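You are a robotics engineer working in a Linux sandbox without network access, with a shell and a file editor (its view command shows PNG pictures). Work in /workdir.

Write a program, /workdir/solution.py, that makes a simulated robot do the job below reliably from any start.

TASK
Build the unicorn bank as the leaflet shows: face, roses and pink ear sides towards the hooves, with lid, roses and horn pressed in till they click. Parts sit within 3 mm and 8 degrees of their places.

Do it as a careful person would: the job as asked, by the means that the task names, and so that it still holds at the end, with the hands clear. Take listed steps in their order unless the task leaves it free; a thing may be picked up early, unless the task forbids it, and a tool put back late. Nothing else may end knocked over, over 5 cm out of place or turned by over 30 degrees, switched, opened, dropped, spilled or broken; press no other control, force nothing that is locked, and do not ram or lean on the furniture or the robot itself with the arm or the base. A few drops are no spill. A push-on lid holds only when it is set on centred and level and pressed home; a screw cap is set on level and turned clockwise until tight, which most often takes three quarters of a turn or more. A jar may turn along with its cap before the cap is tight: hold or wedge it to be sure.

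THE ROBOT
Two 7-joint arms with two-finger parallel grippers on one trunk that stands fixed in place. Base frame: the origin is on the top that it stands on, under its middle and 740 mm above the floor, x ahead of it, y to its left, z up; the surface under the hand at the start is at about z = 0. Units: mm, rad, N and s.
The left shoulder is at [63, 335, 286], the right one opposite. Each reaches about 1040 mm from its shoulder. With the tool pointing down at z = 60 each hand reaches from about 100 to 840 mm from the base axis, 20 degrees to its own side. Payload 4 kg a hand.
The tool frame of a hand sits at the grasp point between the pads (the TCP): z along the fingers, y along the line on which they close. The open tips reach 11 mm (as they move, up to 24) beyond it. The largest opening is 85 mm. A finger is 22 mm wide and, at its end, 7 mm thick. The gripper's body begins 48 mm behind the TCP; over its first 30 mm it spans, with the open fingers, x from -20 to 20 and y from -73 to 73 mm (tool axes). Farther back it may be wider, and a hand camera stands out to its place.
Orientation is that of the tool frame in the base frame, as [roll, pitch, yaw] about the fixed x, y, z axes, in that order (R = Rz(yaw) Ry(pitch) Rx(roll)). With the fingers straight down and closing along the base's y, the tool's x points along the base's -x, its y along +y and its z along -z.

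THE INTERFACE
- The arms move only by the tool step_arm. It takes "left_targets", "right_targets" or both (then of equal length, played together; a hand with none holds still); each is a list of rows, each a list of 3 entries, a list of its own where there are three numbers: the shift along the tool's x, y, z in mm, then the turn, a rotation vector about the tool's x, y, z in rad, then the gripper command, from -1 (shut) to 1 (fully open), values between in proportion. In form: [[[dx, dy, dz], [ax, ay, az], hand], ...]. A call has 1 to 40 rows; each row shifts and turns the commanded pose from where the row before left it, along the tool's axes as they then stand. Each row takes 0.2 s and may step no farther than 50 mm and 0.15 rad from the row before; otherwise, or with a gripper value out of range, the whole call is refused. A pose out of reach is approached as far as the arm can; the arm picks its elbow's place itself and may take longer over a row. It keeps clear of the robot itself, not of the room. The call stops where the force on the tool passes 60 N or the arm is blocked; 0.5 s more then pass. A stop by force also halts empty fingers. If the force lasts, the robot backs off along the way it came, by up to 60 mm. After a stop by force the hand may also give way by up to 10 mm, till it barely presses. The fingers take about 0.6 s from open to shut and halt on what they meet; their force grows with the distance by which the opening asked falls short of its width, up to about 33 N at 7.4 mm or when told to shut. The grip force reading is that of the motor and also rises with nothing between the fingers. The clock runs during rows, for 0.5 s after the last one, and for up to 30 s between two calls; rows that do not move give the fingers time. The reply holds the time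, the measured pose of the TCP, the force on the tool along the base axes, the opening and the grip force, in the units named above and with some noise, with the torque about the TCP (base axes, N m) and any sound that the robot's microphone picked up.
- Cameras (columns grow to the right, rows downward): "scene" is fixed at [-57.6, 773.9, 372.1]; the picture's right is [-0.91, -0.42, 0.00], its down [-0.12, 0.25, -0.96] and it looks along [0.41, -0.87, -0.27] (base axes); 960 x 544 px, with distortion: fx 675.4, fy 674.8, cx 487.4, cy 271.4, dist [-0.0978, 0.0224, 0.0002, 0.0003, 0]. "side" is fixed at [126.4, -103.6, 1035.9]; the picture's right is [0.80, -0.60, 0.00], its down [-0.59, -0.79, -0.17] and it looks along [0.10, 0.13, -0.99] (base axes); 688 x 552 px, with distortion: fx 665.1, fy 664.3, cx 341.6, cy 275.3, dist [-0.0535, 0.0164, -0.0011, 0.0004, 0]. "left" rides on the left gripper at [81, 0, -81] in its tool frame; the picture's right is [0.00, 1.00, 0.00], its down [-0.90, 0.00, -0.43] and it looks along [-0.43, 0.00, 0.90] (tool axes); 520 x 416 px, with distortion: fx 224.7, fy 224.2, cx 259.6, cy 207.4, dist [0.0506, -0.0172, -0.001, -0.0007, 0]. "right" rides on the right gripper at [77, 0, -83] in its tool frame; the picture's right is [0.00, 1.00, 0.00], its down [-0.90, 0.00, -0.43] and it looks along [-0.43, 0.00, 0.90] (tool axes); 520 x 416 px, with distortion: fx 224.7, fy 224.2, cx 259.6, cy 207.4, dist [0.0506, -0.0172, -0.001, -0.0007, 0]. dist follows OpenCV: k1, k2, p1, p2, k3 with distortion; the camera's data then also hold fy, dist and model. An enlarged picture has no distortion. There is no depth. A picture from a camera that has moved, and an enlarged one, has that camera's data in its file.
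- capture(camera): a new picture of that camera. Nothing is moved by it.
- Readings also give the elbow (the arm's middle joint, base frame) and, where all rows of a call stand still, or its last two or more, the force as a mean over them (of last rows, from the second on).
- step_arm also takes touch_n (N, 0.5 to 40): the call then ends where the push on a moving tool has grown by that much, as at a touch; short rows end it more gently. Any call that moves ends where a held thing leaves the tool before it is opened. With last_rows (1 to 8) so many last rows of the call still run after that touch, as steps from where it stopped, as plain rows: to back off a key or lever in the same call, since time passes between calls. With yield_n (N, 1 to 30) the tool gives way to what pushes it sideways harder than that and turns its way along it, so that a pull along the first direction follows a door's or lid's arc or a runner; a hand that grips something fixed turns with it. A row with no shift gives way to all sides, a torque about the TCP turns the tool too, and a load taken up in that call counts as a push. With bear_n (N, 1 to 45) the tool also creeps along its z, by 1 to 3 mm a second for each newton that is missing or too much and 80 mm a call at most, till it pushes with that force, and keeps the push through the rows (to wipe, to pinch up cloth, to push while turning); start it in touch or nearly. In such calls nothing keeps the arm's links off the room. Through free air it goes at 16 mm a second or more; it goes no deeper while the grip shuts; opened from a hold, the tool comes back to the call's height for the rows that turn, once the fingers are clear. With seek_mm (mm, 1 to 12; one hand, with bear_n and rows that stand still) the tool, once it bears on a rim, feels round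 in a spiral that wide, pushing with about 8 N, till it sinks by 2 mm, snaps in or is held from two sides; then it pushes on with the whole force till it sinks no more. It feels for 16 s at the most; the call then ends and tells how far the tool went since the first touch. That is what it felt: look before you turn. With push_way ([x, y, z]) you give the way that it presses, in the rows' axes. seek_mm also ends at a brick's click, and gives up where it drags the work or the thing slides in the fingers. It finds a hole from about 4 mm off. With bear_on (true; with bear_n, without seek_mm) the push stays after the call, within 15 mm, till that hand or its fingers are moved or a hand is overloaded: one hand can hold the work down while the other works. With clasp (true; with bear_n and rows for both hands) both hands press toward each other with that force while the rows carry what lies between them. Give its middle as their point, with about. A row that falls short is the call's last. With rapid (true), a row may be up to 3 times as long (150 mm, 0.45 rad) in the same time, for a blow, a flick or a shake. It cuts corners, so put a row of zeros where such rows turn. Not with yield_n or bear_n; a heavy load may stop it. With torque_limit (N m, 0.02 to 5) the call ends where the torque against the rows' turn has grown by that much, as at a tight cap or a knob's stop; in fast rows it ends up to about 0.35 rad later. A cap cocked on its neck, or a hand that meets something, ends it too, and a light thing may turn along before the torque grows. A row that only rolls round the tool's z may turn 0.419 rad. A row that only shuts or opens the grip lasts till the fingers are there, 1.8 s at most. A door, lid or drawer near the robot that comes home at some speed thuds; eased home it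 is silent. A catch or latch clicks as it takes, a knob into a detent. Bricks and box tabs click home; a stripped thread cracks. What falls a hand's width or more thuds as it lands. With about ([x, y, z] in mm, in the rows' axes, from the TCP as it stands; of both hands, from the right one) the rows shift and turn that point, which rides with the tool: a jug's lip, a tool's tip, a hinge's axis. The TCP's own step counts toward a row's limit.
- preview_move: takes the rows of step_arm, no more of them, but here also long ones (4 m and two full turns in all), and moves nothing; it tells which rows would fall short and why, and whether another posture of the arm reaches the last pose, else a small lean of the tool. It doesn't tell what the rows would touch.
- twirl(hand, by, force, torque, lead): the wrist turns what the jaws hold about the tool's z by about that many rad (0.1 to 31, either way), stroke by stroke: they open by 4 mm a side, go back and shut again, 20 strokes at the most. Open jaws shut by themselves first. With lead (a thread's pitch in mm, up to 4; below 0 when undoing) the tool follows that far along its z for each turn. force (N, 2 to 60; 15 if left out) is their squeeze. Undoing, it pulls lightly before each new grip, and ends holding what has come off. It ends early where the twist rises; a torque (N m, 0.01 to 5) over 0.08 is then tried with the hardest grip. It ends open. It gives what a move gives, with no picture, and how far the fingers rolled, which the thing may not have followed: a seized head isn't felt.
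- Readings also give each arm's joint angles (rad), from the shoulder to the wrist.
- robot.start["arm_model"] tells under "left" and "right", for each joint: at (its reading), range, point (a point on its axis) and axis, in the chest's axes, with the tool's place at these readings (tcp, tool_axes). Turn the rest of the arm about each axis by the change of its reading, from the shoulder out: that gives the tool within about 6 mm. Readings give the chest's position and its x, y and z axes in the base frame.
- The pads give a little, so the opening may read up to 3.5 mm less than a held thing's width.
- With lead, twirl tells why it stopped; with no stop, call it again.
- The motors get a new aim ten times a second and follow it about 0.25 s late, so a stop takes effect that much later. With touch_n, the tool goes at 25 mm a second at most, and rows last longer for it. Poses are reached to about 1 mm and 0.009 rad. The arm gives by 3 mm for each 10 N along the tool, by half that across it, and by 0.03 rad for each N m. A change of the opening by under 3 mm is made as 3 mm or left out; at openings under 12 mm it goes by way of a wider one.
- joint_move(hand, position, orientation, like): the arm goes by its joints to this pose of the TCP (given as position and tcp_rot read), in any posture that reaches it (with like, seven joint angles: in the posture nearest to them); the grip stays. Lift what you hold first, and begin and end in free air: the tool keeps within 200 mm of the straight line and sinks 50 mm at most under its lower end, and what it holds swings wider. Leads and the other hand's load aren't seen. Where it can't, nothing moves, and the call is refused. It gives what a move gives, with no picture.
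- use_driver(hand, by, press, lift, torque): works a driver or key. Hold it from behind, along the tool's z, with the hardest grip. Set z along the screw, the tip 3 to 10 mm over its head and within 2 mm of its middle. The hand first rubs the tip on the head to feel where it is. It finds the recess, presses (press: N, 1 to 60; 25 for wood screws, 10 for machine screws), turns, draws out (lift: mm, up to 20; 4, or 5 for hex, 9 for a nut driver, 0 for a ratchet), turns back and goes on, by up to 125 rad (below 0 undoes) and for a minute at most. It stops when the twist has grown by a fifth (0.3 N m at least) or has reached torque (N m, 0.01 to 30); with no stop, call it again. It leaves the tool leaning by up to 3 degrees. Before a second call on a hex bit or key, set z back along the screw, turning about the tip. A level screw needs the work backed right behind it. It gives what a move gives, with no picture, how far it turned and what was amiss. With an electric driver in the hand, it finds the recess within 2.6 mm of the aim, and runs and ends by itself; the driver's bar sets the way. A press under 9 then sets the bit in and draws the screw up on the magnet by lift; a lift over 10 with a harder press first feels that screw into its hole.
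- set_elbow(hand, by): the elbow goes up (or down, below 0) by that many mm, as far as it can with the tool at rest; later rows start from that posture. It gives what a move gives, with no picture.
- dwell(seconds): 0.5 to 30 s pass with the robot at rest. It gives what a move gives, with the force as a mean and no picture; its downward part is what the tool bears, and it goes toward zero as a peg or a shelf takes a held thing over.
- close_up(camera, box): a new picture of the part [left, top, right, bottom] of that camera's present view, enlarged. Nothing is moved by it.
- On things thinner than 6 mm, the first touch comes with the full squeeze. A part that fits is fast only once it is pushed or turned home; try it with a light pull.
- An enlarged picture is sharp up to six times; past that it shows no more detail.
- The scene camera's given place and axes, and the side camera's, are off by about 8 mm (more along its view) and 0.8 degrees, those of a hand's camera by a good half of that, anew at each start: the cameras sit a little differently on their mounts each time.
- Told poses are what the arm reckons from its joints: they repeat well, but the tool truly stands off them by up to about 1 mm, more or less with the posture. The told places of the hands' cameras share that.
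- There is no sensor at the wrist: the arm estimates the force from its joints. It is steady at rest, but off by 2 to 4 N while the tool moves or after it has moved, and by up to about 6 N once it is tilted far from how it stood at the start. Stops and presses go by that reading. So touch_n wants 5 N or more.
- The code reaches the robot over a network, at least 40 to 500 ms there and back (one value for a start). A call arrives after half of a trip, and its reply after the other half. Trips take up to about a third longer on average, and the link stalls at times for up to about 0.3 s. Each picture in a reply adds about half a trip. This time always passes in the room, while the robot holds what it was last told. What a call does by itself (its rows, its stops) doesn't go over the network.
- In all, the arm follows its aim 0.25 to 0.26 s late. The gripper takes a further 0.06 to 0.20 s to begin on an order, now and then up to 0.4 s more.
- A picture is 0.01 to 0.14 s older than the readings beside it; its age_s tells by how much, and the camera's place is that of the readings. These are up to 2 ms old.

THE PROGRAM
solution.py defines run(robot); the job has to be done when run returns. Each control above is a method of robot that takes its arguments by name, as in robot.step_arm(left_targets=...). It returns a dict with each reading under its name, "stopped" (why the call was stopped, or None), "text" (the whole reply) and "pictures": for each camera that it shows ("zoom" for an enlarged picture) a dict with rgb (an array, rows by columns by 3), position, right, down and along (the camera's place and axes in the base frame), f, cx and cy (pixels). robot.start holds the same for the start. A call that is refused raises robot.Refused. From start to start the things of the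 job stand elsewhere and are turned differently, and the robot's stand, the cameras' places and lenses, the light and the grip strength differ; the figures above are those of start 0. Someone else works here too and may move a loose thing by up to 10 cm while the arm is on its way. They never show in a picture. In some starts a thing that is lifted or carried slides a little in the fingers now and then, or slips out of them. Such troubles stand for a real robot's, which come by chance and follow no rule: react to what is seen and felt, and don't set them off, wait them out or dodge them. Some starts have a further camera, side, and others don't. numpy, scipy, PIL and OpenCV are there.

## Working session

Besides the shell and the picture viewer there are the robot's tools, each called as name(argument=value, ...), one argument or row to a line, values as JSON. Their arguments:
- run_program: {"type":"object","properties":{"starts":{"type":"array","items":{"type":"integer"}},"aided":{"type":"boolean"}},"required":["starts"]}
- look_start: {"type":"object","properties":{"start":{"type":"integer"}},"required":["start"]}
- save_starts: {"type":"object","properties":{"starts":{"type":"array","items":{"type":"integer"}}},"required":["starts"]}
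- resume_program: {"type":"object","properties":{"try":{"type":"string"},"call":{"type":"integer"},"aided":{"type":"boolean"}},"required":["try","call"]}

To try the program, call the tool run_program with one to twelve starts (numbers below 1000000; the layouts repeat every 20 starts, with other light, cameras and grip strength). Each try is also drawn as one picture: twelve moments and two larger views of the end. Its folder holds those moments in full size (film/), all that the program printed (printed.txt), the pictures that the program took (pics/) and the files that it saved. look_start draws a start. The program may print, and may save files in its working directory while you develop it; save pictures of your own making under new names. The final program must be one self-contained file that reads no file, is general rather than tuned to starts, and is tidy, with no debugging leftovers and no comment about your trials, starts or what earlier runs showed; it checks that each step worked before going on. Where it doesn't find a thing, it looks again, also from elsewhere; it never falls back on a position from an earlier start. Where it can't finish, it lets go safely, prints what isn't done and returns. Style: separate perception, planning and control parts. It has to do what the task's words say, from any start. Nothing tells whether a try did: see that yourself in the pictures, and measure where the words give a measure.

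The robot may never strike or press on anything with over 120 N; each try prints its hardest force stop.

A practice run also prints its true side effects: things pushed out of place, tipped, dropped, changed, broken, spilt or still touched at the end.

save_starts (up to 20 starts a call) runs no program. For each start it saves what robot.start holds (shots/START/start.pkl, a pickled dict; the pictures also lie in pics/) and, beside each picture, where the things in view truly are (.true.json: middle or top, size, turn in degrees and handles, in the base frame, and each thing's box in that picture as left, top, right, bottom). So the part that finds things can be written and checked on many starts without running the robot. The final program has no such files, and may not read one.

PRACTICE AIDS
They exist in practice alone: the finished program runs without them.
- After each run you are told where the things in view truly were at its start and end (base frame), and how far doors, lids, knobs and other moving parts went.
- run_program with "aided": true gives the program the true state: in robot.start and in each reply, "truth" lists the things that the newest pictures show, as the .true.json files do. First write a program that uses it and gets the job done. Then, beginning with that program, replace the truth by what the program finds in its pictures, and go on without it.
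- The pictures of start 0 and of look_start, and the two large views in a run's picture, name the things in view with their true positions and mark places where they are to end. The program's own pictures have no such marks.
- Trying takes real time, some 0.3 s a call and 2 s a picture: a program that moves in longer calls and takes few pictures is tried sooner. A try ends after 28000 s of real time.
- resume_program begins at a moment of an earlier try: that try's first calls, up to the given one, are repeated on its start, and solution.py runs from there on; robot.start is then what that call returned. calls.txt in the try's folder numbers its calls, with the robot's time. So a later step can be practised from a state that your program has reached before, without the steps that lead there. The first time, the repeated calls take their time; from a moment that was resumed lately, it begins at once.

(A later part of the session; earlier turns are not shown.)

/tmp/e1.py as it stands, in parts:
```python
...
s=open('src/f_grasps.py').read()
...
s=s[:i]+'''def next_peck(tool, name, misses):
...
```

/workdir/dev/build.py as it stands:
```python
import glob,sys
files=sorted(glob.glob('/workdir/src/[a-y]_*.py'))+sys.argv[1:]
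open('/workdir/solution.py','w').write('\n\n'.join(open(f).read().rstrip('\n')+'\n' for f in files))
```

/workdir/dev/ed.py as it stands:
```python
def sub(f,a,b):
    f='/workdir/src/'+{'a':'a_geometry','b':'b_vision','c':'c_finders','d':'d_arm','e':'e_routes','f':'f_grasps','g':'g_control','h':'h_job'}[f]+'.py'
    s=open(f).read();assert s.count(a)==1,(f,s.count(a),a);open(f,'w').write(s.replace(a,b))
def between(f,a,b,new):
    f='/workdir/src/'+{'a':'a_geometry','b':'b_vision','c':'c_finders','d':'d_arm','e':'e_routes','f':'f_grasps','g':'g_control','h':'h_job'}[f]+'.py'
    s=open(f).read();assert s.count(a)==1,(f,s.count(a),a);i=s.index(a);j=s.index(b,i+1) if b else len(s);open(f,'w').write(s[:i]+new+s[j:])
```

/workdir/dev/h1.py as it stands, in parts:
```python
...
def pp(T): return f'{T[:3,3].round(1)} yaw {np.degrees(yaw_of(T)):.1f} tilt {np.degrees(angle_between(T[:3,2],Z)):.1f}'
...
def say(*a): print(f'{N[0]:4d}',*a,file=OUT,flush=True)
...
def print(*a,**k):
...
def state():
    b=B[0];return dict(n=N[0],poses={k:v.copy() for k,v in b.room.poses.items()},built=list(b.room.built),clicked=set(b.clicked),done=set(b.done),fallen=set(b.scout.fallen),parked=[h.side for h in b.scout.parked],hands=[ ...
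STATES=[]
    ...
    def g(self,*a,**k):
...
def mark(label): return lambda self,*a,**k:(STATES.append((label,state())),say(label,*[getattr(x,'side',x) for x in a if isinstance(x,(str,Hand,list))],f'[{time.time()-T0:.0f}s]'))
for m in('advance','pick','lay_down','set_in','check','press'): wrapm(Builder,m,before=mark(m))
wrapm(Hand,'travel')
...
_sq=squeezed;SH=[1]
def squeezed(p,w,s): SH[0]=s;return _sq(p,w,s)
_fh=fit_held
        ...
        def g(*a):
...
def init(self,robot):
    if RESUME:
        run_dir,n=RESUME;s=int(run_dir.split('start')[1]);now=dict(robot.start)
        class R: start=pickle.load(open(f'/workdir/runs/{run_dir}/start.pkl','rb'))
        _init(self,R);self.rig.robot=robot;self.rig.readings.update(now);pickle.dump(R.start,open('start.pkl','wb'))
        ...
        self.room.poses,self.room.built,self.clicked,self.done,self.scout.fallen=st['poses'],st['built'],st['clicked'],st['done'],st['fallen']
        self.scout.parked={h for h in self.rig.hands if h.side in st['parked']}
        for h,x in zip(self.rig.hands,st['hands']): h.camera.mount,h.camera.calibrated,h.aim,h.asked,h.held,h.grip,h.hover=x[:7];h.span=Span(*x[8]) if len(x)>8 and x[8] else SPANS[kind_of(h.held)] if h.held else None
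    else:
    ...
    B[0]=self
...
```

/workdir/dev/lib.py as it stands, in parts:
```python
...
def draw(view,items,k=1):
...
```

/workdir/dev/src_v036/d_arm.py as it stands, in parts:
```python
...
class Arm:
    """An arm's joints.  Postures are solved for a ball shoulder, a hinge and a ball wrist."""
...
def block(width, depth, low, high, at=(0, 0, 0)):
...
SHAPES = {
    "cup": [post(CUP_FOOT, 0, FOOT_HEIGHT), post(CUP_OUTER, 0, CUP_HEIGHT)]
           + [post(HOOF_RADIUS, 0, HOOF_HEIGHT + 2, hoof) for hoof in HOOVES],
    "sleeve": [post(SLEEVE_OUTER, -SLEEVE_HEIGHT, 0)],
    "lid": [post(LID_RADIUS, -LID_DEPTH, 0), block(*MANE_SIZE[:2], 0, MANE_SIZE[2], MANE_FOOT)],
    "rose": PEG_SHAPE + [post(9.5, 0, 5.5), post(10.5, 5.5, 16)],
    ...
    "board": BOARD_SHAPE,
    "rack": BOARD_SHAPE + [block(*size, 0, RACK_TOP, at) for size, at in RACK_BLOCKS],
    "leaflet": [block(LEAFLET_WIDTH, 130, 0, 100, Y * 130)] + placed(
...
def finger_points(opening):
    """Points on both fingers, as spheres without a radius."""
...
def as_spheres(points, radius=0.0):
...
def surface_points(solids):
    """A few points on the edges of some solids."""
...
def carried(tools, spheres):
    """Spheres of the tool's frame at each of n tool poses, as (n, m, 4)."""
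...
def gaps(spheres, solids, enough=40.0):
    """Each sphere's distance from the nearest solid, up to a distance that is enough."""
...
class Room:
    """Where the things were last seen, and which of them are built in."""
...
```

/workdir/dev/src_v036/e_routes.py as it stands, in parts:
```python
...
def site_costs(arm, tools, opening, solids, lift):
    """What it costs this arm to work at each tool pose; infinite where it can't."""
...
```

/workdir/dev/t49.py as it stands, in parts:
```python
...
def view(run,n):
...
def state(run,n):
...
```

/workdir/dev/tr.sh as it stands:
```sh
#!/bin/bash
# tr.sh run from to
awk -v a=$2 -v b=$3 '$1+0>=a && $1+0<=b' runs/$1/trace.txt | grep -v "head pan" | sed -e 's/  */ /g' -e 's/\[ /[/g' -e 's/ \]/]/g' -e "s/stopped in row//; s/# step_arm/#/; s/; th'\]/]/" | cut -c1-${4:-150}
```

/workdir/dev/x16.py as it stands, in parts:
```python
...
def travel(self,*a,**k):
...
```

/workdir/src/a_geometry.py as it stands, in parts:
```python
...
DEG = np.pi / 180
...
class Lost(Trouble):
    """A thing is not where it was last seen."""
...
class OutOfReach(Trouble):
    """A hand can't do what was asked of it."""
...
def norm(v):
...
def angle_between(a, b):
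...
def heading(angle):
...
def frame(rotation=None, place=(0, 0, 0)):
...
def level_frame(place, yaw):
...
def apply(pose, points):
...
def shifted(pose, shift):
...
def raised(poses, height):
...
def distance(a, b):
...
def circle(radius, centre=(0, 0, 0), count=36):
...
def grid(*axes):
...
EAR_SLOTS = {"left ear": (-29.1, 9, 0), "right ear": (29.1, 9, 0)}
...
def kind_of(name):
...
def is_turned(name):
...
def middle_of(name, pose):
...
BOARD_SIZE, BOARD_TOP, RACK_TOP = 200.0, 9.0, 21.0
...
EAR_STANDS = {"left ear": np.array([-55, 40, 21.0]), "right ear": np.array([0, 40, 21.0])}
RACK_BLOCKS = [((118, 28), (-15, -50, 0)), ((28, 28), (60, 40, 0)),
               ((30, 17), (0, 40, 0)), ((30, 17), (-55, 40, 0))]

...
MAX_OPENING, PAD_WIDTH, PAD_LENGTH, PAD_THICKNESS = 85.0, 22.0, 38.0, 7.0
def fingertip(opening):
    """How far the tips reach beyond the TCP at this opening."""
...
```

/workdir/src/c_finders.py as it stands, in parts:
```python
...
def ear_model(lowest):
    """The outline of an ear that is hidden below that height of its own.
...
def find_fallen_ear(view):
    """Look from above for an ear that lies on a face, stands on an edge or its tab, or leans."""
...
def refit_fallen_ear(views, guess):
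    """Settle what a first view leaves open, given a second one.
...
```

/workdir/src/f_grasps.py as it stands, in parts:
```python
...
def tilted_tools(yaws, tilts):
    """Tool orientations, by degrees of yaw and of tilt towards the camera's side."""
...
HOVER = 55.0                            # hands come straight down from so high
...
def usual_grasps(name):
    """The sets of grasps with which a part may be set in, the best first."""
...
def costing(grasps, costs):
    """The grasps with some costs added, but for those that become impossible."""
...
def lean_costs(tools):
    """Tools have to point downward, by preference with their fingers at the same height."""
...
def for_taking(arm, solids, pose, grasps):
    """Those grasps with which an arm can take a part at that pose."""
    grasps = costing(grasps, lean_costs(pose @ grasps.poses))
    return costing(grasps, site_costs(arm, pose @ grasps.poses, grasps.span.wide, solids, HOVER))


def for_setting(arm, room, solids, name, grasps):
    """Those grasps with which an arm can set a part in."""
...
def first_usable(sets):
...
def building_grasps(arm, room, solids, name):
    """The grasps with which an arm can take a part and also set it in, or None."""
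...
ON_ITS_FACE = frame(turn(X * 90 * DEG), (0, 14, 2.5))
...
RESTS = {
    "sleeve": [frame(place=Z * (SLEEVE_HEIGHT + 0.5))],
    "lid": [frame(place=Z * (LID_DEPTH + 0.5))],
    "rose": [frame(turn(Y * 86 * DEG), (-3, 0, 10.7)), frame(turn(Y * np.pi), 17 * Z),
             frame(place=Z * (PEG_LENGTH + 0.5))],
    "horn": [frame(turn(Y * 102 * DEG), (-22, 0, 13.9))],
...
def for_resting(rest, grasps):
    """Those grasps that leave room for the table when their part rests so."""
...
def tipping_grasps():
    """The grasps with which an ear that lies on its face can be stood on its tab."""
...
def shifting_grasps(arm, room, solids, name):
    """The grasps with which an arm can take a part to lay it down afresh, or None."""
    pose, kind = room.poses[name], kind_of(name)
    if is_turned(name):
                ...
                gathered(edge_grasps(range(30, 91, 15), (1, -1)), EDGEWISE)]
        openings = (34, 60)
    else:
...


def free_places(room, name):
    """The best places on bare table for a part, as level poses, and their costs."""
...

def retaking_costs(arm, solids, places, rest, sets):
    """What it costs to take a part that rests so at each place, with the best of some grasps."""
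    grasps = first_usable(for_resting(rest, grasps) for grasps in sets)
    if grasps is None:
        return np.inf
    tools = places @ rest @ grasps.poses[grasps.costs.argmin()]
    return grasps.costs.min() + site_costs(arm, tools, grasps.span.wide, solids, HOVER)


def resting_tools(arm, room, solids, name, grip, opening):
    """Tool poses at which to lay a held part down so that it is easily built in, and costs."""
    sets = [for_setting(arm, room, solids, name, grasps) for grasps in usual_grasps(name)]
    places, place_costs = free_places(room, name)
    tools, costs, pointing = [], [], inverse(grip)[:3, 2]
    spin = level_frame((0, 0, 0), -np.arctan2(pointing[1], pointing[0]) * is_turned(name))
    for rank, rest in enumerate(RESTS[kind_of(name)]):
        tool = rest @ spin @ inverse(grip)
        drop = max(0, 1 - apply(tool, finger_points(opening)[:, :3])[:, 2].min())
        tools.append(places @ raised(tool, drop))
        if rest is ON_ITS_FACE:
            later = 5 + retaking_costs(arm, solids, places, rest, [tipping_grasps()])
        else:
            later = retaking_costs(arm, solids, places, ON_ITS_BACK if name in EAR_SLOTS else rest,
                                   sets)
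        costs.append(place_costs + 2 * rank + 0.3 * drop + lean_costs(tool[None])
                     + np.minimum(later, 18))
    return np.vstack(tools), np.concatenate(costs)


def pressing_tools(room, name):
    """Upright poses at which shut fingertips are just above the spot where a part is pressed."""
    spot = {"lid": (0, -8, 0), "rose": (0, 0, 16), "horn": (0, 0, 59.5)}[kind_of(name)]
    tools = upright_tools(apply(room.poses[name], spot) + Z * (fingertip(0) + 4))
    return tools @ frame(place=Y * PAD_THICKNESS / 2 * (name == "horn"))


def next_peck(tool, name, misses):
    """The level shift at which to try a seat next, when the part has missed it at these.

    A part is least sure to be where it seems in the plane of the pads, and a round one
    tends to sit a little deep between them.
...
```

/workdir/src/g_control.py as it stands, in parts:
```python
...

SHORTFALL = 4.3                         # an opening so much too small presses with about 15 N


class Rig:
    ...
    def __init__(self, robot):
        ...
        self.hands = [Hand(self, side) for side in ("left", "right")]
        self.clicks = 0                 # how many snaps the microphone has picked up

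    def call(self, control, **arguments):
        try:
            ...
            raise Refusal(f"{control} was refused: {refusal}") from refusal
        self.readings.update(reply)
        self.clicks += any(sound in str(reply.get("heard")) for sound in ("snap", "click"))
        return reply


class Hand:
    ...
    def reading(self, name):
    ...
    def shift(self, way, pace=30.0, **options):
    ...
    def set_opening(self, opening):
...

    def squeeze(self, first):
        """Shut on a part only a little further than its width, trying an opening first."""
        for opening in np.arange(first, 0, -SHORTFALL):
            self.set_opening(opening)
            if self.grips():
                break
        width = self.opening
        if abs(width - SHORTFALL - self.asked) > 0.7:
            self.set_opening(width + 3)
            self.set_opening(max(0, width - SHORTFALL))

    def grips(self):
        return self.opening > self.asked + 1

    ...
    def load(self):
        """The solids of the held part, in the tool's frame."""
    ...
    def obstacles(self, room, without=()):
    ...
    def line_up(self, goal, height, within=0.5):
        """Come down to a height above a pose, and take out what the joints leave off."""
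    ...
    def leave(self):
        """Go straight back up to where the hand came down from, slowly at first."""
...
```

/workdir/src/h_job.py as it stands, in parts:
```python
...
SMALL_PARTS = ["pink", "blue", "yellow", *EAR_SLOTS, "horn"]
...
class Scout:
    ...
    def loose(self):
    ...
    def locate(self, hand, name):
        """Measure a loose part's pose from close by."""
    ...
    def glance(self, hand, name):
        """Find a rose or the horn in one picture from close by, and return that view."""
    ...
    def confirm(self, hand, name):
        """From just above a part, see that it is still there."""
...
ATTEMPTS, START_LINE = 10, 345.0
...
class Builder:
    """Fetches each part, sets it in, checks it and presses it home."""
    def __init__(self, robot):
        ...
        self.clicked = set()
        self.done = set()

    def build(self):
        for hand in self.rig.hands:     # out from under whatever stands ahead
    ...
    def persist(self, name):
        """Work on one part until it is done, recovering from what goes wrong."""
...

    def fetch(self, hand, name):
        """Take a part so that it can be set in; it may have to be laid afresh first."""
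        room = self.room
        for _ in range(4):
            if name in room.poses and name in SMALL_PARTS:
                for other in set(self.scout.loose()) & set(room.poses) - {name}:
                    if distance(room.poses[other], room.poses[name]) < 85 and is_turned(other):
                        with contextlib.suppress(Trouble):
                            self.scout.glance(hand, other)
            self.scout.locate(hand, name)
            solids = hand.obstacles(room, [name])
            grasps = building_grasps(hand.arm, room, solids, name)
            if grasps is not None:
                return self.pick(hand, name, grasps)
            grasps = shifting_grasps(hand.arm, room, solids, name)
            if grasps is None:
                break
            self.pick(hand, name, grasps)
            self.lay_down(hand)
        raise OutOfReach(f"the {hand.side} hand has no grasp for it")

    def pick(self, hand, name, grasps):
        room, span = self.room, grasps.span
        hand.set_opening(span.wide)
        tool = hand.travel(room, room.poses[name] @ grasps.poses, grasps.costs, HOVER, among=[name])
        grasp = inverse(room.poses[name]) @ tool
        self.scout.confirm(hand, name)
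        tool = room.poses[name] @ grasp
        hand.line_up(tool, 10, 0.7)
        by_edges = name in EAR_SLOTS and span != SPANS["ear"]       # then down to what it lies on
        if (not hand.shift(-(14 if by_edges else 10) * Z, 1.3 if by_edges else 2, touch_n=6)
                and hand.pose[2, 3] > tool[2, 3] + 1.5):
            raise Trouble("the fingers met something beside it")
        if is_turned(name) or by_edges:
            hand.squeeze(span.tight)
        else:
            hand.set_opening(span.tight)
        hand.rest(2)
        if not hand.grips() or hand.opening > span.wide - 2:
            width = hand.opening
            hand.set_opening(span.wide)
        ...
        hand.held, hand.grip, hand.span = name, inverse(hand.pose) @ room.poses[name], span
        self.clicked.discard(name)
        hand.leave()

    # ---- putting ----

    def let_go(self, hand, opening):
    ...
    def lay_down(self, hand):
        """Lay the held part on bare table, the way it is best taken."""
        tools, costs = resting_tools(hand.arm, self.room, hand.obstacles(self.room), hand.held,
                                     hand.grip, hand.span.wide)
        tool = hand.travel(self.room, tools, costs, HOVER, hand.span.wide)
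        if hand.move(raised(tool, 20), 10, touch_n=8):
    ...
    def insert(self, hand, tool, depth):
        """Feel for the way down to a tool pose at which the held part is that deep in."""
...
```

```bash
cd /workdir && cp -r src dev/src_v037 && python3 - <<'EOF'
import sys; sys.path.insert(0,'dev')
from ed import *
# stands have their own height
sub('a','''RACK_BLOCKS = [((118, 28), (-15, -50, 0)), ((28, 28), (60, 40, 0)),
               ((30, 17), (0, 40, 0)), ((30, 17), (-55, 40, 0))]''','''RACK_BLOCKS = [((118, 28, 0, RACK_TOP), (-15, -50, 0)), ((28, 28, 0, RACK_TOP), (60, 40, 0)),
               ((30, 17, 0, 18), (0, 40, 0)), ((30, 17, 0, 18), (-55, 40, 0))]''')
sub('d','[block(*size, 0, RACK_TOP, at) for size, at in RACK_BLOCKS]','[block(*size, at) for size, at in RACK_BLOCKS]')
# nothing else between the pads
sub('f','''    grasps = costing(grasps, lean_costs(pose @ grasps.poses))
    return costing(grasps, site_costs(arm, pose @ grasps.poses, grasps.span.wide, solids, HOVER))
''','''    wide = grasps.span.wide
    between = as_spheres(grid(np.linspace(-0.5, 0.5, 5) * PAD_WIDTH, np.linspace(-0.5, 0.5, 9) * wide,
                              fingertip(wide) - np.array([0, 6, 12])))
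    grasps = costing(grasps, lean_costs(pose @ grasps.poses))
    grasps = costing(grasps, site_costs(arm, pose @ grasps.poses, wide, solids, HOVER))
    alone = gaps(carried(pose @ grasps.poses, between), solids, 1).min(1) > 0
    return costing(grasps, np.where(alone, 0, np.inf))
''')
sub('f','openings = (34, 60)','openings = (34,)')
between('f','def retaking_costs','def pressing_tools','''def retaking_costs(arm, solids, places, rest, sets):
    """What it costs to take a part that rests so at each place, with the best of some grasps."""
    grasps = first_usable(for_resting(rest, grasps) for grasps in sets)
    if grasps is None:
        return np.full(len(places), np.inf)
    tools = places @ rest @ grasps.poses[grasps.costs.argmin()]
    return grasps.costs.min() + site_costs(arm, tools, grasps.span.wide, solids, HOVER)


def rebuilding_costs(arms, room, name, places, rest):
    """What it costs to build in a part that rests so at each place; the first arm is preferred."""
    solids, costs = room.solids([name]), [np.full(len(places), 18.0)]
    for arm, extra in zip(arms, (0, 2)):
        sets = (for_setting(arm, room, solids, name, grasps) for grasps in usual_grasps(name))
        costs.append(extra + retaking_costs(arm, solids, places, rest, sets))
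    return np.min(costs, axis=0)


def resting_tools(arms, room, name, grip, opening):
    """Tool poses at which to lay a held part down so that it is easily built in, and costs."""
    places, place_costs = free_places(room, name)
    tools, costs, pointing = [], [], inverse(grip)[:3, 2]
    spin = level_frame((0, 0, 0), -np.arctan2(pointing[1], pointing[0]) * is_turned(name))
    for rank, rest in enumerate(RESTS[kind_of(name)]):
        tool = rest @ spin @ inverse(grip)
        drop = max(0, 1 - apply(tool, finger_points(opening)[:, :3])[:, 2].min())
        tools.append(places @ raised(tool, drop))
        if rest is ON_ITS_FACE:
            later = 18 + np.minimum(18, retaking_costs(arms[0], room.solids([name]), places, rest,
                                                       [tipping_grasps()]))
        elif rank == 0 or name not in EAR_SLOTS:
            later = rebuilding_costs(arms, room, name, places, rest)
        costs.append(place_costs + 2 * rank + 0.3 * drop + lean_costs(tool[None]) + later)
    return np.vstack(tools), np.concatenate(costs)


def dragging_ways(solids, pose):
    """Level shifts that take a fallen ear into the open, the best first."""
    body = apply(pose, surface_points(SHAPES["ear"]))
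    spot = np.r_[middle_of("ear", pose)[:2], BOARD_TOP * (body[:, 2].min() > BOARD_TOP - 3)]
    around = np.vstack([circle(radius, spot + height * Z, 24)
                        for radius, height in ((12, 2), (24, 2), (36, 2), (50, 30), (70, 50))])
    body[:, 2] = np.maximum(body[:, 2], spot[2] + 2)
    ways = np.array([heading(angle * DEG) * length
                     for angle, length in grid(range(0, 360, 20), (25, 40))])
    paths = as_spheres(body + ways[:, None, None] * np.linspace(0, 1, 9)[:, None, None])
    depths = np.maximum(0, -gaps(paths, solids, 0)).max(2)
    crowded = (gaps(as_spheres(around + ways[:, None]), solids, 1) < 0).mean(1)
    return ways[np.argsort(0.5 * (depths.max(1) - depths[:, 0]) + 12 * crowded + norm(ways) / 60)]


def dragging_tools(arm, solids, pose):
    """A way to drag a fallen ear, tool poses with shut fingertips on it, and their costs."""
    middle_line = apply(pose, np.array([4, 14, 24])[:, None] * Z)
    rotations = tilted_tools(range(0, 360, 30), (-40, -20, 0, 20, 40))
    lowest = fingertip(0) * Z - np.sign(rotations[:, 2, :1].round(2)) * PAD_WIDTH / 2 * X
    tools = np.array([frame(rotation, spot + 3 * Z - rotation @ tip)
                      for spot in middle_line for rotation, tip in zip(rotations, lowest)])
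    costs = 3 * angle_between(tools[:, :3, 2], -Z) + np.repeat([0.5, 0, 0.5], len(rotations))
    for way in dragging_ways(solids, pose)[:8]:
        total = costs + sum(site_costs(arm, np.array([shifted(tool, way * share) for tool in tools]),
                                       0, solids, HOVER) for share in (0, 0.25, 0.5, 0.75, 1)) / 5
        if np.isfinite(total).any():
            return way, tools, total
    raise OutOfReach("there is no way to drag it")


''')
between('h','    def fetch','    def pick','''    def fetch(self, hand, name):
        """Take a part so that it can be set in; it may have to be moved or laid afresh first."""
        room = self.room
        for _ in range(4):
            if name in room.poses and name in SMALL_PARTS:
                for other in set(self.scout.loose()) & set(room.poses) - {name}:
                    if distance(room.poses[other], room.poses[name]) < 85 and is_turned(other):
                        with contextlib.suppress(Trouble):
                            self.scout.glance(hand, other)
            self.scout.locate(hand, name)
            solids = hand.obstacles(room, [name])
            grasps = building_grasps(hand.arm, room, solids, name)
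            if grasps is not None:
                return self.pick(hand, name, grasps)
            if name not in self.passed_on and building_grasps(
                    hand.other.arm, room, room.solids([name]), name) is not None:
                self.passed_on.add(name)
                break
            grasps = shifting_grasps(hand.arm, room, solids, name)
            if grasps is not None:
                self.pick(hand, name, grasps)
                self.lay_down(hand)
            elif name in EAR_SLOTS:
                self.drag(hand, name)
            else:
                break
        raise OutOfReach(f"the {hand.side} hand has no grasp for it")

    def drag(self, hand, name):
        """Draw a fallen ear out of a corner, with the fingertips bearing on it."""
        room = self.room
        way, tools, costs = dragging_tools(hand.arm, hand.obstacles(room, [name]), room.poses[name])
        hand.set_opening(0)
        tool = hand.travel(room, tools, costs, HOVER, among=[name])
        self.scout.confirm(hand, name)
        hand.line_up(tool, 14, 1.0)
        hand.shift(-22 * Z, 1.3, touch_n=5)
        hand.shift(way, 2.5, bear_n=4, push_way=(-hand.aim[2, :3]).tolist())
        hand.aim = hand.pose
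        room.poses[name] = shifted(room.poses[name], way)
        hand.leave()

''')
sub('h','''        self.done = set()
''','''        self.done = set()
        self.passed_on = set()          # the parts that one hand has left to the other
''')
sub('h','''        if not hand.grips() or hand.opening > span.wide - 2:
''','''        widest = np.ptp(apply(inverse(grasp), surface_points(SHAPES[kind_of(name)]))[:, 1]) + 2.5
        if not hand.grips() or hand.opening > min(widest, span.wide - 2):
''')
sub('h','''        self.clicked.discard(name)
        hand.leave()
''','''        self.clicked.discard(name)
        hand.leave()
        if not hand.grips():
            raise Lost("it has left the fingers")
''')
sub('h','''        tools, costs = resting_tools(hand.arm, self.room, hand.obstacles(self.room), hand.held,
                                     hand.grip, hand.span.wide)
''','''        self.passed_on.discard(hand.held)
        tools, costs = resting_tools([hand.arm, hand.other.arm], self.room, hand.held, hand.grip,
                                     hand.span.wide)
''')
# the squeeze goes by the gripper's strength
sub('g','''SHORTFALL = 4.3                         # an opening so much too small presses with about 15 N
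''','''SHORTFALL = 4.3                         # by so much, at least, an opening is too small for a part
''')
sub('g','''        self.clicks = 0                 # how many snaps the microphone has picked up
''','''        self.clicks = 0                 # how many snaps the microphone has picked up
        self.strength = 16.0            # the hardest grip so far (N)
''')
sub('g','''        self.readings.update(reply)
''','''        self.readings.update(reply)
        self.strength = max(self.strength, *(hand.reading("finger_force") for hand in self.hands))
''')
between('g','    def squeeze','    def grips','''    def squeeze(self, first):
        """Shut on a part with about 15 N, trying an opening first."""
        shortfall = max(SHORTFALL, 0.6 + 100 / self.rig.strength)
        for opening in np.arange(first + SHORTFALL - shortfall, 0, -SHORTFALL):
            self.set_opening(opening)
            if self.grips():
                break
        width = self.opening
        if abs(width - shortfall - self.asked) > 0.7:
            self.set_opening(width + 3)
            self.set_opening(max(0, width - shortfall))

''')
EOF
sed -i "s/for m in('advance','pick','lay_down'/for m in('advance','drag','pick','lay_down'/" dev/h1.py
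sed -i "s/        self.scout.parked={h/        self.rig.strength=st.get('strength',30);self.scout.parked={h/; s/b=B\[0\];return dict(n=N\[0\],/b=B[0];return dict(n=N[0],strength=b.rig.strength,/" dev/h1.py
python3 dev/build.py dev/h1.py; cat dev/lib.py | head -30; grep -n "advance\| pick \|!!" runs/037_start54/trace.txt | sed -n 5,30p | cut -c1-120
```

```text
import glob,sys,pickle,json,os
_ns=globals()
for _f in sorted(glob.glob('/workdir/src/[a-y]_*.py')): exec(compile(open(_f).read(),_f,'exec'),_ns)
sys.path.insert(0,'/workdir/dev')
from mont import mont
def tool_of(r,h): return frame(Rotation.from_euler('xyz',r[h+'_tcp_rot']).as_matrix(),r[h+'_position'])
def cams(s):
    d=pickle.load(open(f'/workdir/shots/{s}/start.pkl','rb'))
    return {h:Camera(d['pictures'][h],tool_of(d,h)) for h in('left','right')}
def truth(s):
    T={}
    for f in glob.glob(f'/workdir/shots/{s%20}/pics/*.true.json'):
        for t in json.load(open(f))['things']: T[(t['name'],tuple(t['centre']))]=t
    return list(T.values())
def true(s,name): return [t for t in truth(s) if name in t['name'] and 'board' not in t['name'].replace(name,'')]
def draw(view,items,k=1):
    im=np.clip(view.rgb[...,::-1],0,255).astype(np.uint8).copy()
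    if k!=1: im=cv2.resize(im,None,fx=k,fy=k,interpolation=cv2.INTER_CUBIC)
    for model,pose in items:
        for o in model(view,pose):
            P=apply(pose,o.points);u=(view.project(P)+.5)*k-.5
            for (a,b),s in zip(u,view.sees(P)):
                if 0<=a<im.shape[1]-1 and 0<=b<im.shape[0]-1: im[int(round(b)),int(round(a))]=(0,255,0) if s else (0,0,255)
    return im
def pp(T): return f'{T[:3,3].round(2)} yaw {np.degrees(yaw_of(T)):.1f} tilt {np.degrees(angle_between(T[:3,2],Z)):.1f}'
np.set_printoptions(precision=3,suppress=True,linewidth=170)
SURVEYS={int(f.split('start')[1].split('/')[0]):f for f in sorted(glob.glob('/workdir/runs/0[01][09]_start*/survey.pkl'))}
def told_tool(p,c): return frame(np.column_stack([p[k] for k in('right','down','along')]),p['position'])@inverse(c.mount)
def survey(s):
    C=cams(s);L=pickle.load(open(SURVEYS[s],'rb'))
53: 118 advance right left ear [434s]
58: 126 pick right left ear [467s]
65: 141 !! left ear: dropped
66: 141 advance left left ear [520s]
67: 142 !! left ear: the left ear has not been seen
72: 172 advance right left ear [668s]
77: 177 !! left ear: the right hand has no grasp for it
78: 177 advance left left ear [698s]
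83: 184 !! left ear: the left hand has no grasp for it
84: 184 advance right left ear [753s]
89: 191 !! left ear: the right hand has no grasp for it
90: 191 advance left left ear [807s]
95: 200 !! left ear: the left hand has no grasp for it
96: 200 advance right left ear [856s]
101: 207 !! left ear: the right hand has no grasp for it
102: 207 advance right right ear [906s]
106: 211 pick right right ear [933s]
113: 226 !! right ear: dropped
114: 226 advance left right ear [973s]
115: 228 !! right ear: the right ear has not been seen
119: 242 advance right right ear [1029s]
124: 248 pick right right ear [1064s]
129: 265 !! right ear: the fingers shut to 32.0 mm
131: 267 advance right right ear [1125s]
136: 271 pick right right ear [1161s]
141: 287 !! right ear: it has left the fingers
```

```bash
cd /workdir && cat > dev/rs.sh <<'EOF'
#!/bin/bash
# rs.sh RUN CALL NAME [attempts] : build a resume harness that persists on one part
cat > /workdir/dev/x_rs.py <<EOT
RESUME=('$1',$2);ATTEMPTS=${4:-4}
def build(self): self.persist('$3')
Builder.build=build
Builder.finish=lambda s:None
_dt=dragging_tools
def dragging_tools(*a):
    t=time.time();r=_dt(*a);say(' way',r[0],np.isfinite(r[2]).sum(),round(r[2].min(),1),f'{time.time()-t:.1f}s');return r
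EOT
cd /workdir; python3 dev/build.py dev/h1.py dev/x_rs.py
EOF
chmod +x dev/rs.sh; cat > dev/t61.py <<'EOF'
from t49 import *
for run,n,name in (('037_start54',177,'left ear'),('037_start54',380,'right ear'),('037_start43',646,'right ear'),('037_start42',600,'right ear'),('037_start41',171,'left ear'),('037_start47',340,'right ear'),('037_start49',308,'right ear')):
    st=state(run,n+1);S=pickle.load(open(f'/workdir/runs/{run}/start.pkl','rb'));chest=frame(np.transpose(S["chest axes"]), S["chest position"])
    room=Room();room.poses=st['poses'];room.built=st['built'];print(run,n,pp(room.poses[name]))
    for side in('left','right'):
        arm=Arm(S['arm_model'][side],chest);sol=room.solids([name]);t=time.time()
        b=building_grasps(arm,room,sol,name);s=shifting_grasps(arm,room,sol,name);t1=time.time()
        try: w,T,c=dragging_tools(arm,sol,room.poses[name]);d=(w,np.isfinite(c).sum(),c.min().round(1),pp(T[c.argmin()]))
        except OutOfReach: d=None
        print('  ',side,b and (len(b.costs),b.span.wide),s and (len(s.costs),s.costs.min().round(1),s.span.wide),d,f'{t1-t:.1f} {time.time()-t1:.1f}')
EOF
cd dev && python3 t61.py
```

```text
037_start54 177 [319.18 -86.32   3.48] yaw -89.2 tilt 86.2
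   left None None (array([-37.588, -13.681,   0.   ]), np.int64(7), np.float64(3.8), '[317.07 -90.39  32.21] yaw 30.0 tilt 140.0') 0.2 0.3
   right None None None 0.2 1.1
037_start54 380 [ 288.47 -252.26   11.38] yaw -163.5 tilt 90.6
   left None None (array([19.151, 16.07 ,  0.   ]), np.int64(136), np.float64(1.2), '[ 284.67 -238.79   38.24] yaw 0.0 tilt 180.0') 0.2 0.3
   right None None (array([19.151, 16.07 ,  0.   ]), np.int64(66), np.float64(2.7), '[ 283.6  -240.63   40.55] yaw -120.0 tilt 160.0') 0.2 0.2
037_start43 646 [375.25  -1.16  19.57] yaw -97.8 tilt 90.0
   left None (4, np.float64(3.9), 32) (array([-25.,   0.,   0.]), np.int64(157), np.float64(1.2), '[361.42   1.01  46.58] yaw 0.0 tilt 180.0') 0.1 0.3
   right None (4, np.float64(3.1), 32) (array([-25.,   0.,   0.]), np.int64(154), np.float64(1.2), '[361.42   1.01  46.58] yaw 0.0 tilt 180.0') 0.1 0.3
037_start42 600 [289.01  70.45  95.31] yaw -90.4 tilt 0.0
   left (28, 18) (28, np.float64(1.2), 18) (array([ -6.946, -39.392,   0.   ]), np.int64(162), np.float64(1.2), '[289.01  70.45 136.31] yaw 0.0 tilt 180.0') 0.0 0.2
   right (24, 18) (24, np.float64(1.0), 18) (array([ -6.946, -39.392,   0.   ]), np.int64(168), np.float64(1.1), '[289.01  70.45 136.31] yaw 0.0 tilt 180.0') 0.0 0.2
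037_start41 171 [ 384.53 -151.76    8.68] yaw -105.1 tilt 96.1
   left None None (array([20.   , 34.641,  0.   ]), np.int64(90), np.float64(1.2), '[ 398.13 -148.8    34.2 ] yaw 0.0 tilt 180.0') 0.2 0.2
   right None None (array([20.   , 34.641,  0.   ]), np.int64(89), np.float64(1.4), '[ 398.13 -148.8    34.2 ] yaw 0.0 tilt 180.0') 0.2 0.2
037_start47 340 [343.7  -55.92  93.96] yaw -81.1 tilt 0.0
   left (24, 18) (24, np.float64(1.0), 18) (array([ 20.   , -34.641,   0.   ]), np.int64(162), np.float64(1.0), '[343.7  -55.92 134.96] yaw 0.0 tilt 180.0') 0.0 0.2
   right (32, 18) (32, np.float64(1.1), 18) (array([ 20.   , -34.641,   0.   ]), np.int64(168), np.float64(1.1), '[343.7  -55.92 134.96] yaw 0.0 tilt 180.0') 0.1 0.2
037_start49 308 [361.2  -96.54  10.33] yaw -4.2 tilt 90.0
   left None None (array([25.,  0.,  0.]), np.int64(99), np.float64(1.3), '[ 359.75 -110.46   37.34] yaw 0.0 tilt 180.0') 0.2 0.2
   right None None (array([25.,  0.,  0.]), np.int64(99), np.float64(1.5), '[ 359.75 -110.46   37.34] yaw 0.0 tilt 180.0') 0.2 0.2
```

```bash
cd /workdir && dev/rs.sh 037_start54 177 'left ear' 4
```

```text
(no output)
```

resume_program(
  try="037_start54",
  call=177,
  aided=true,
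)

```text
start 54: the program ran to its end; ended at 575 s after 109 calls; force stops 0; side effects: none; picture: runs/039_start54/film.png
truly, at the start (base frame, mm): bank cup middle [362.0, -35.0, 45.0], turned -91.0 degrees; face sleeve middle [408.0, 172.0, 52.0], turned -4.0 degrees; foam ear middle [339.0, -187.0, 35.0], turned -88.0 degrees; foam ear middle [341.0, -242.0, 35.0], turned -88.0 degrees; maned bank lid middle [219.0, 177.0, 28.0], turned -127.0 degrees; peg rose middle [382.0, -390.0, 10.0], turned -89.0 degrees; peg rose middle [240.0, -156.0, 19.0], turned 73.0 degrees; peg rose middle [321.0, -329.0, 19.0], turned 8.0 degrees; peg horn middle [291.0, -155.0, 17.0], turned 59.0 degrees; bank second parts board middle [301.0, -243.0, 11.0], turned -88.0 degrees; leaflet middle [617.0, -11.0, 133.0], turned -91.0 degrees; bank first parts board middle [319.0, 171.0, 5.0], turned -86.0 degrees
truly, at the end (base frame, mm): bank cup middle [361.0, -35.0, 45.0], turned -91.0 degrees; face sleeve middle [369.0, -35.0, 47.0], turned -91.0 degrees; foam ear middle [379.0, -7.0, 108.0], turned -91.0 degrees; foam ear middle [341.0, -242.0, 35.0], turned -88.0 degrees; maned bank lid middle [369.0, -35.0, 99.0], turned -91.0 degrees; peg rose middle [382.0, -390.0, 10.0], turned -89.0 degrees; peg rose middle [241.0, -156.0, 19.0], turned 72.0 degrees; peg rose middle [321.0, -329.0, 19.0], turned 8.0 degrees; peg horn middle [290.0, -154.0, 17.0], turned 96.0 degrees; leaflet middle [617.0, -11.0, 133.0], turned -91.0 degrees; bank first parts board middle [319.0, 171.0, 5.0], turned -86.0 degrees; bank second parts board middle [301.0, -243.0, 11.0], turned -88.0 degrees
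```

```bash
cd /workdir && dev/tr.sh 039_start54 0 999 | cut -c1-170
```

```text
 177 advance right left ear [460s]
 179 fit left ear [320. -85.9 3.2] yaw -91.5 tilt 79.5 0.72 [-0.3 0.9 -1.7]
 181 fit left ear [319.6 -85.8 3.2] yaw -89.5 tilt 85.9 0.61 [-0.2 0.8 -0.2]
 181 building_grasps None 0.1s
 181 building_grasps None 0.1s
 181 shifting_grasps None 0.1s
 181 drag right left ear [492s]
 181 !! left ear: there is no way to drag it
 181 advance left left ear [493s]
 186 fit left ear [319.8 -85.6 1.2] yaw -94.5 tilt 80.4 0.68 [-0.2 0.6 0.5]
 188 fit left ear [319.6 -85.5 3.5] yaw -89.5 tilt 86.6 0.74 [-0.2 0.5 -0.3]
 188 building_grasps None 0.1s
 188 building_grasps None 0.1s
 188 shifting_grasps None 0.1s
 188 drag left left ear [537s]
 188 way [-37.59 -13.68 0.] 5 3.9 0.3s
 189 grasp [-2.69 -10.07 12.33] point [0.03 0.81 0.59] cam [0.2 0.57 -0.79] tilt 40
 190 confirm [0. 0. 0.]
 193 # [' 16 (left hand): TOUCH]
 194 leave left open 0.0 17.1 tips 7.0 [2.3 0.2 4.3]
 198 fit pink [238.3 -155.7 15.9] yaw 10.3 tilt 86.4 [0.95 -0.3 0.06] 0.85 [0.4 0.5 2.9]
 200 fit horn [277.1 -173.8 21.9] yaw 2.1 tilt 101.9 [0.53 0.82 -0.21] 0.81 [0. -0.1 0.]
 202 fit left ear [316.5 -87.4 11.5] yaw -76.4 tilt 83.9 0.54 [2. 0.6 -8.9]
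 204 fit left ear [318.3 -87.1 4.2] yaw -90.1 tilt 87.8 0.6 [0.1 0.1 -0.7]
 204 building_grasps None 0.1s
 204 building_grasps None 0.1s
 204 shifting_grasps None 0.2s
 204 drag left left ear [597s]
 204 way [-37.59 -13.68 0.] 5 3.8 0.4s
 206 grasp [-6.26 -9.8 10.53] point [-0.28 0.83 0.47] cam [0.56 0.55 -0.63] tilt 40
 207 confirm [0. 0. 0.]
 210 # [' 16 (left hand): TOUCH]
 211 leave left open 0.0 11.6 tips 10.4 [0.5 -0.5 4.3]
 215 fit pink [238.6 -155.3 17.8] yaw -5.5 tilt 85.8 [0.95 -0.3 0.07] 0.95 [0. 0.1 1.]
 217 fit horn [278. -174. 20.8] yaw 0.8 tilt 102.9 [0.53 0.82 -0.22] 0.77 [-0.8 0.1 1.6]
 219 fit left ear [286.4 -98.6 1.7] yaw -101.0 tilt 81.3 0.93 [-0.7 0.2 -1.8]
 222 fit left ear [286.1 -98.6 1.8] yaw -100.2 tilt 90.1 0.82 [-0.6 0.1 0.2]
 222 building_grasps None 0.1s
 222 building_grasps None 0.1s
 222 shifting_grasps (2, 6.6, 34) 0.2s
 222 pick left left ear [657s]
 224 grasp [-0.02 0.53 6.87] point [0.01 1. 0.] cam [0.19 0. -0.98] tilt 0
 225 confirm [0. 0. 0.]
 228 # [' 11 (left hand): TOUCH]
 233 leave left open 22.4 8.0 tips 1.1 [-0.2 1.2 3.2]
 235 lay_down left [685s]
 240 leave left open 34.1 0.0 tips 3.3 [0.9 0.3 -0.2]
 244 fit pink [238.7 -155.3 18.1] yaw -9.2 tilt 85.7 [0.95 -0.3 0.08] 0.93 [-0.1 0.1 0.7]
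 246 fit left ear [197.4 -81.5 1.8] yaw -27.8 tilt 81.3 0.93 [-0.1 -0.3 -1.9]
 248 fit left ear [197.2 -81.8 1.2] yaw -29.1 tilt 88.3 0.69 [0.1 -0.3 0.4]
 248 building_grasps (4, 4.2, 32) 0.1s
 248 pick left left ear [735s]
 252 grasp [-0. -9.59 6.61] point [-0. 0.5 -0.87] cam [-0. -0.87 -0.5] tilt 58
 253 confirm [0. 0. 0.]
 256 # [' 11 (left hand): TOUCH]
 258 leave left open 22.4 8.2 tips 9.9 [2.7 2.4 1.8]
 260 set_in left left ear [762s]
 261 held left ear [-0.11 -0.23 -0.08] [-0.4 -0.3 0.5] op 22.4 sh 0.92 0.78
 261 refused joint_move was refused: it found no way there; nothing moved
 267 fit lid [370.1 -35.6 93.1] yaw -91.5 tilt 0.0 0.97 [-0.1 -0.4 0.3]
 268 held left ear [0.22 -0.1 0.22] [0.1 -0.7 -0.1] op 22.4 sh 0.90 0.69
 271 # [' 15 (left hand): TOUCH]
 272 sounded 1.8
 272 insert slant 29 true-est part [-5.6 -1. 48.7] bank [-0.1 -0.4 0.3]
 278 peck True depth 10.0 off [0.3 -0.1 -0.3] open 22.0
 280 leave left open 26.4 0.1 tips 103.7 [0.4 0. -0.5]
 282 check left ['left ear'] [826s]
 285 fit lid [369.6 -35.5 93.1] yaw -91.4 tilt 0.0 1.0 [0.4 -0.5 0.3]
 285 seated left ear (array([-0.01, -0.46, 0.59]), array([-0.08, -0.02, 0.04]))
 285 end [832s]
```

```bash
cd /workdir && sed -i 's/hand.shift(way, 2.5, bear_n=4,/hand.shift(way, 2.5, bear_n=6,/' src/h_job.py && sed -i "s/st.get('strength',30)/st.get('strength',17.7)/" dev/h1.py && dev/rs.sh 037_start54 380 'right ear' 3
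```

```text
(no output)
```

resume_program(
  try="037_start54",
  call=380,
  aided=true,
)

```text
start 54: the program ran to its end; ended at 1234 s after 151 calls; force stops 0; side effects: none; picture: runs/040_start54/film.png
truly, at the start (base frame, mm): bank cup middle [362.0, -35.0, 45.0], turned -91.0 degrees; face sleeve middle [408.0, 172.0, 52.0], turned -4.0 degrees; foam ear middle [339.0, -187.0, 35.0], turned -88.0 degrees; foam ear middle [341.0, -242.0, 35.0], turned -88.0 degrees; maned bank lid middle [219.0, 177.0, 28.0], turned -127.0 degrees; peg rose middle [382.0, -390.0, 10.0], turned -89.0 degrees; peg rose middle [240.0, -156.0, 19.0], turned 73.0 degrees; peg rose middle [321.0, -329.0, 19.0], turned 8.0 degrees; peg horn middle [291.0, -155.0, 17.0], turned 59.0 degrees; bank second parts board middle [301.0, -243.0, 11.0], turned -88.0 degrees; leaflet middle [617.0, -11.0, 133.0], turned -91.0 degrees; bank first parts board middle [319.0, 171.0, 5.0], turned -86.0 degrees
truly, at the end (base frame, mm): bank cup middle [360.0, -36.0, 45.0], turned -90.0 degrees; face sleeve middle [368.0, -36.0, 47.0], turned -90.0 degrees; foam ear middle [332.0, -89.0, 4.0], turned -100.0 degrees; foam ear middle [377.0, -65.0, 108.0], turned -91.0 degrees; maned bank lid middle [368.0, -36.0, 99.0], turned -90.0 degrees; peg rose middle [382.0, -390.0, 10.0], turned -89.0 degrees; peg rose middle [245.0, -153.0, 19.0], turned 71.0 degrees; peg rose middle [322.0, -328.0, 19.0], turned 7.0 degrees; peg horn middle [294.0, -152.0, 17.0], turned 94.0 degrees; leaflet middle [617.0, -11.0, 133.0], turned -91.0 degrees; bank first parts board middle [319.0, 171.0, 5.0], turned -86.0 degrees; bank second parts board middle [304.0, -242.0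, 11.0], turned -90.0 degrees
```

```bash
cd /workdir && dev/tr.sh 040_start54 0 999 | grep -v "fit pink\|fit horn\|fit blue\|fit yellow\|confirm" | cut -c1-150
```

```text
 380 advance right right ear [910s]
 384 fit right ear [311.8 -260.6 8.7] yaw -45.6 tilt 76.6 0.93 [0.2 0.2 -0.9]
 386 fit right ear [312. -259.5 12.6] yaw -52.0 tilt 90.8 0.58 [-0. -0.1 -1.4]
 386 building_grasps None 0.1s
 386 building_grasps None 0.1s
 386 shifting_grasps (18, 5.3, 34) 0.3s
 386 pick right right ear [937s]
 388 grasp [-0.05 2.01 20.77] point [-0.05 -0.93 0.35] cam [0.12 -0.36 -0.93] tilt 20
 396 leave right open 22.4 8.3 tips 13.4 [-0.1 0.2 -0.2]
 398 lay_down right [976s]
 403 leave right open 33.5 0.0 tips 5.9 [-0.5 0.5 -0.2]
 409 fit right ear [449. -398.1 3.5] yaw 178.8 tilt 80.5 0.95 [0.7 -0.5 -3.7]
 411 fit right ear [449. -398.8 2.] yaw -179.0 tilt 91.1 0.71 [1. 0.1 0.2]
 411 building_grasps None 0.1s
 411 building_grasps None 0.1s
 411 shifting_grasps (3, 2.9, 32) 0.0s
 411 pick right right ear [1027s]
 414 grasp [-0. 9.59 6.61] point [0. -0.5 -0.87] cam [-0. 0.87 -0.5] tilt 61
 418 # [' 11 (right hand): TOUCH; t']
 422 leave right open 21.6 12.5 tips 11.0 [1.6 1.2 -0.9]
 424 lay_down right [1055s]
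 424 refused joint_move was refused: it found no way there; nothing moved
 428 # [' 14 (right hand): TOUCH; t']
 430 leave right open 32.4 0.1 tips 19.0 [1.1 0.6 0.3]
 434 fit right ear [448.5 -459.6 4.5] yaw 2.4 tilt 92.3 0.88 [1.1 -0.1 -1.9]
 436 fit right ear [448.6 -459.2 1.9] yaw -2.2 tilt 75.4 0.48 [1. -0.1 -3.4]
 436 building_grasps (4, 3.9, 32) 0.1s
 436 pick right right ear [1107s]
 437 grasp [0. -9.59 6.61] point [0. 0.5 -0.87] cam [0. -0.87 -0.5] tilt 45
 443 leave right open 22.4 11.5 tips 8.8 [0. 1.2 0.3]
 445 set_in right right ear [1133s]
 446 held right ear [-0.26 -0.04 -0.19] [-0.5 0.3 0.2] op 22.4 sh 0.89 0.79
 446 refused joint_move was refused: it found no way there; nothing moved
 451 fit lid [369.6 -35.6 93.3] yaw -91.3 tilt 0.1 0.98 [0.4 -0.4 0.1]
 452 held right ear [0.01 -0.06 0.05] [-0. -0.1 -0.2] op 22.4 sh 0.90 0.74
 455 # [' 17 (right hand): TOUCH; t']
 456 sounded -0.6
 456 insert slant 30 true-est part [-1.3 -0. 49.8] bank [0.4 -0.4 0.1]
 459 # [' 5 (right hand): TOUCH]
 459 peck False depth 10.0 off [0.2 -0.1 11.9] open 22.0
 462 # [' 8 (right hand): TOUCH]
 462 peck False depth 10.0 off [-1.5 -0. 11.5] open 22.0
 465 # [' 8 (right hand): TOUCH]
 465 peck False depth 10.0 off [2.4 -0.1 11.] open 22.0
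 468 # [' 9 (right hand): TOUCH]
 468 peck False depth 10.0 off [0.4 0.7 11.5] open 22.0
 471 # [' 8 (right hand): TOUCH]
 471 peck False depth 10.0 off [-2.7 -0.5 11.6] open 22.0
 474 # [' 7 (right hand): TOUCH]
 474 peck False depth 10.0 off [1.2 -0.7 11.3] open 22.0
 477 # [' 8 (right hand): TOUCH]
 477 peck False depth 10.0 off [-1.5 0.9 11.1] open 22.0
 480 # [' 8 (right hand): TOUCH]
 480 peck False depth 10.0 off [-0.6 -1.9 11.1] open 22.0
 480 !! right ear: it does not go in
 480 leave right open 22.0 10.4 tips 110.9 [0.6 -1.1 2.1]
 482 lay_down right [1255s]
 482 refused joint_move was refused: it found no way there; nothing moved
 486 # [' 14 (right hand): TOUCH; t']
 488 leave right open 31.6 0.0 tips 13.0 [-0.7 1.6 -0.8]
 490 advance right right ear [1303s]
 492 fit right ear [449.3 -470.9 3.1] yaw -0.1 tilt 81.2 0.92 [1.6 0.3 -3.2]
 494 fit right ear [449.3 -471. 2.7] yaw -0.5 tilt 82.4 0.5 [1.6 0.4 -2.6]
 494 building_grasps (4, 3.9, 32) 0.1s
 494 pick right right ear [1323s]
 495 grasp [0. -9.59 6.61] point [-0. 0.5 -0.87] cam [-0. -0.87 -0.5] tilt 52
 501 leave right open 22.0 10.4 tips 9.9 [0.7 0.8 1.6]
 503 set_in right right ear [1357s]
 504 held right ear [-0.15 0.43 -0.2] [-0.2 1. 0.1] op 22.4 sh 0.90 0.81
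 504 refused joint_move was refused: it found no way there; nothing moved
 509 fit lid [368.7 -35.8 93.1] yaw -91.3 tilt 0.1 0.99 [0.2 -0.2 0.3]
 510 held right ear [0.09 -0.07 0.06] [-0.1 0.1 -0.3] op 22.0 sh 0.90 0.82
 513 # [' 15 (right hand): TOUCH; t']
 514 sounded 0.2
 514 insert slant 31 true-est part [-2.7 0.1 49.4] bank [0.3 -0.2 0.3]
 517 # [' 9 (right hand): TOUCH]
 517 peck False depth 10.0 off [-0.3 -0.3 9.6] open 22.0
 520 # [' 9 (right hand): TOUCH]
 520 peck True depth 10.0 off [1.2 0. 6.2] open 22.0
 522 leave right open 26.4 0.1 tips 107.4 [0.2 -0.5 1.5]
 524 check right ['right ear'] [1437s]
 527 fit lid [368. -36.3 93.1] yaw -90.2 tilt 0.1 0.95 [-0. 0.3 0.3]
 527 seated right ear (array([-0. , -0.26, 0.35]), array([-0.25, -0.12, -0.08]))
 527 end [1443s]
```

```bash
cd /workdir && cat > dev/t62.py <<'EOF'
from t49 import *
run=sys.argv[1];ims=[]
for a,b in eval(sys.argv[2]):
    v1,v2=view(run,a),view(run,b)
    f=find_fallen_ear(v1);g=refit_fallen_ear([v1,v2],f.pose);print(pp(f.pose),f.support,pp(g.pose),g.support)
    ims+=[draw(v,[(ear_model(-np.inf),g.pose)]) for v in(v1,v2)]
ims=[cv2.resize(i,(520,416)) for i in ims]
cv2.imwrite('v.png',np.vstack([np.hstack(ims[i:i+2]) for i in range(0,len(ims),2)]))
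EOF
cd dev && python3 t62.py 040_start54 "[(434,436),(492,494)]"
```

```text
[ 448.5  -459.63    4.46] yaw 2.4 tilt 92.3 0.8795800490547232 [ 448.59 -459.15    1.92] yaw -2.2 tilt 75.4 0.4763157894736842
[ 449.28 -470.93    3.13] yaw -0.1 tilt 81.2 0.9203270185210097 [ 449.29 -471.      2.74] yaw -0.5 tilt 82.4 0.4973958333333333
```

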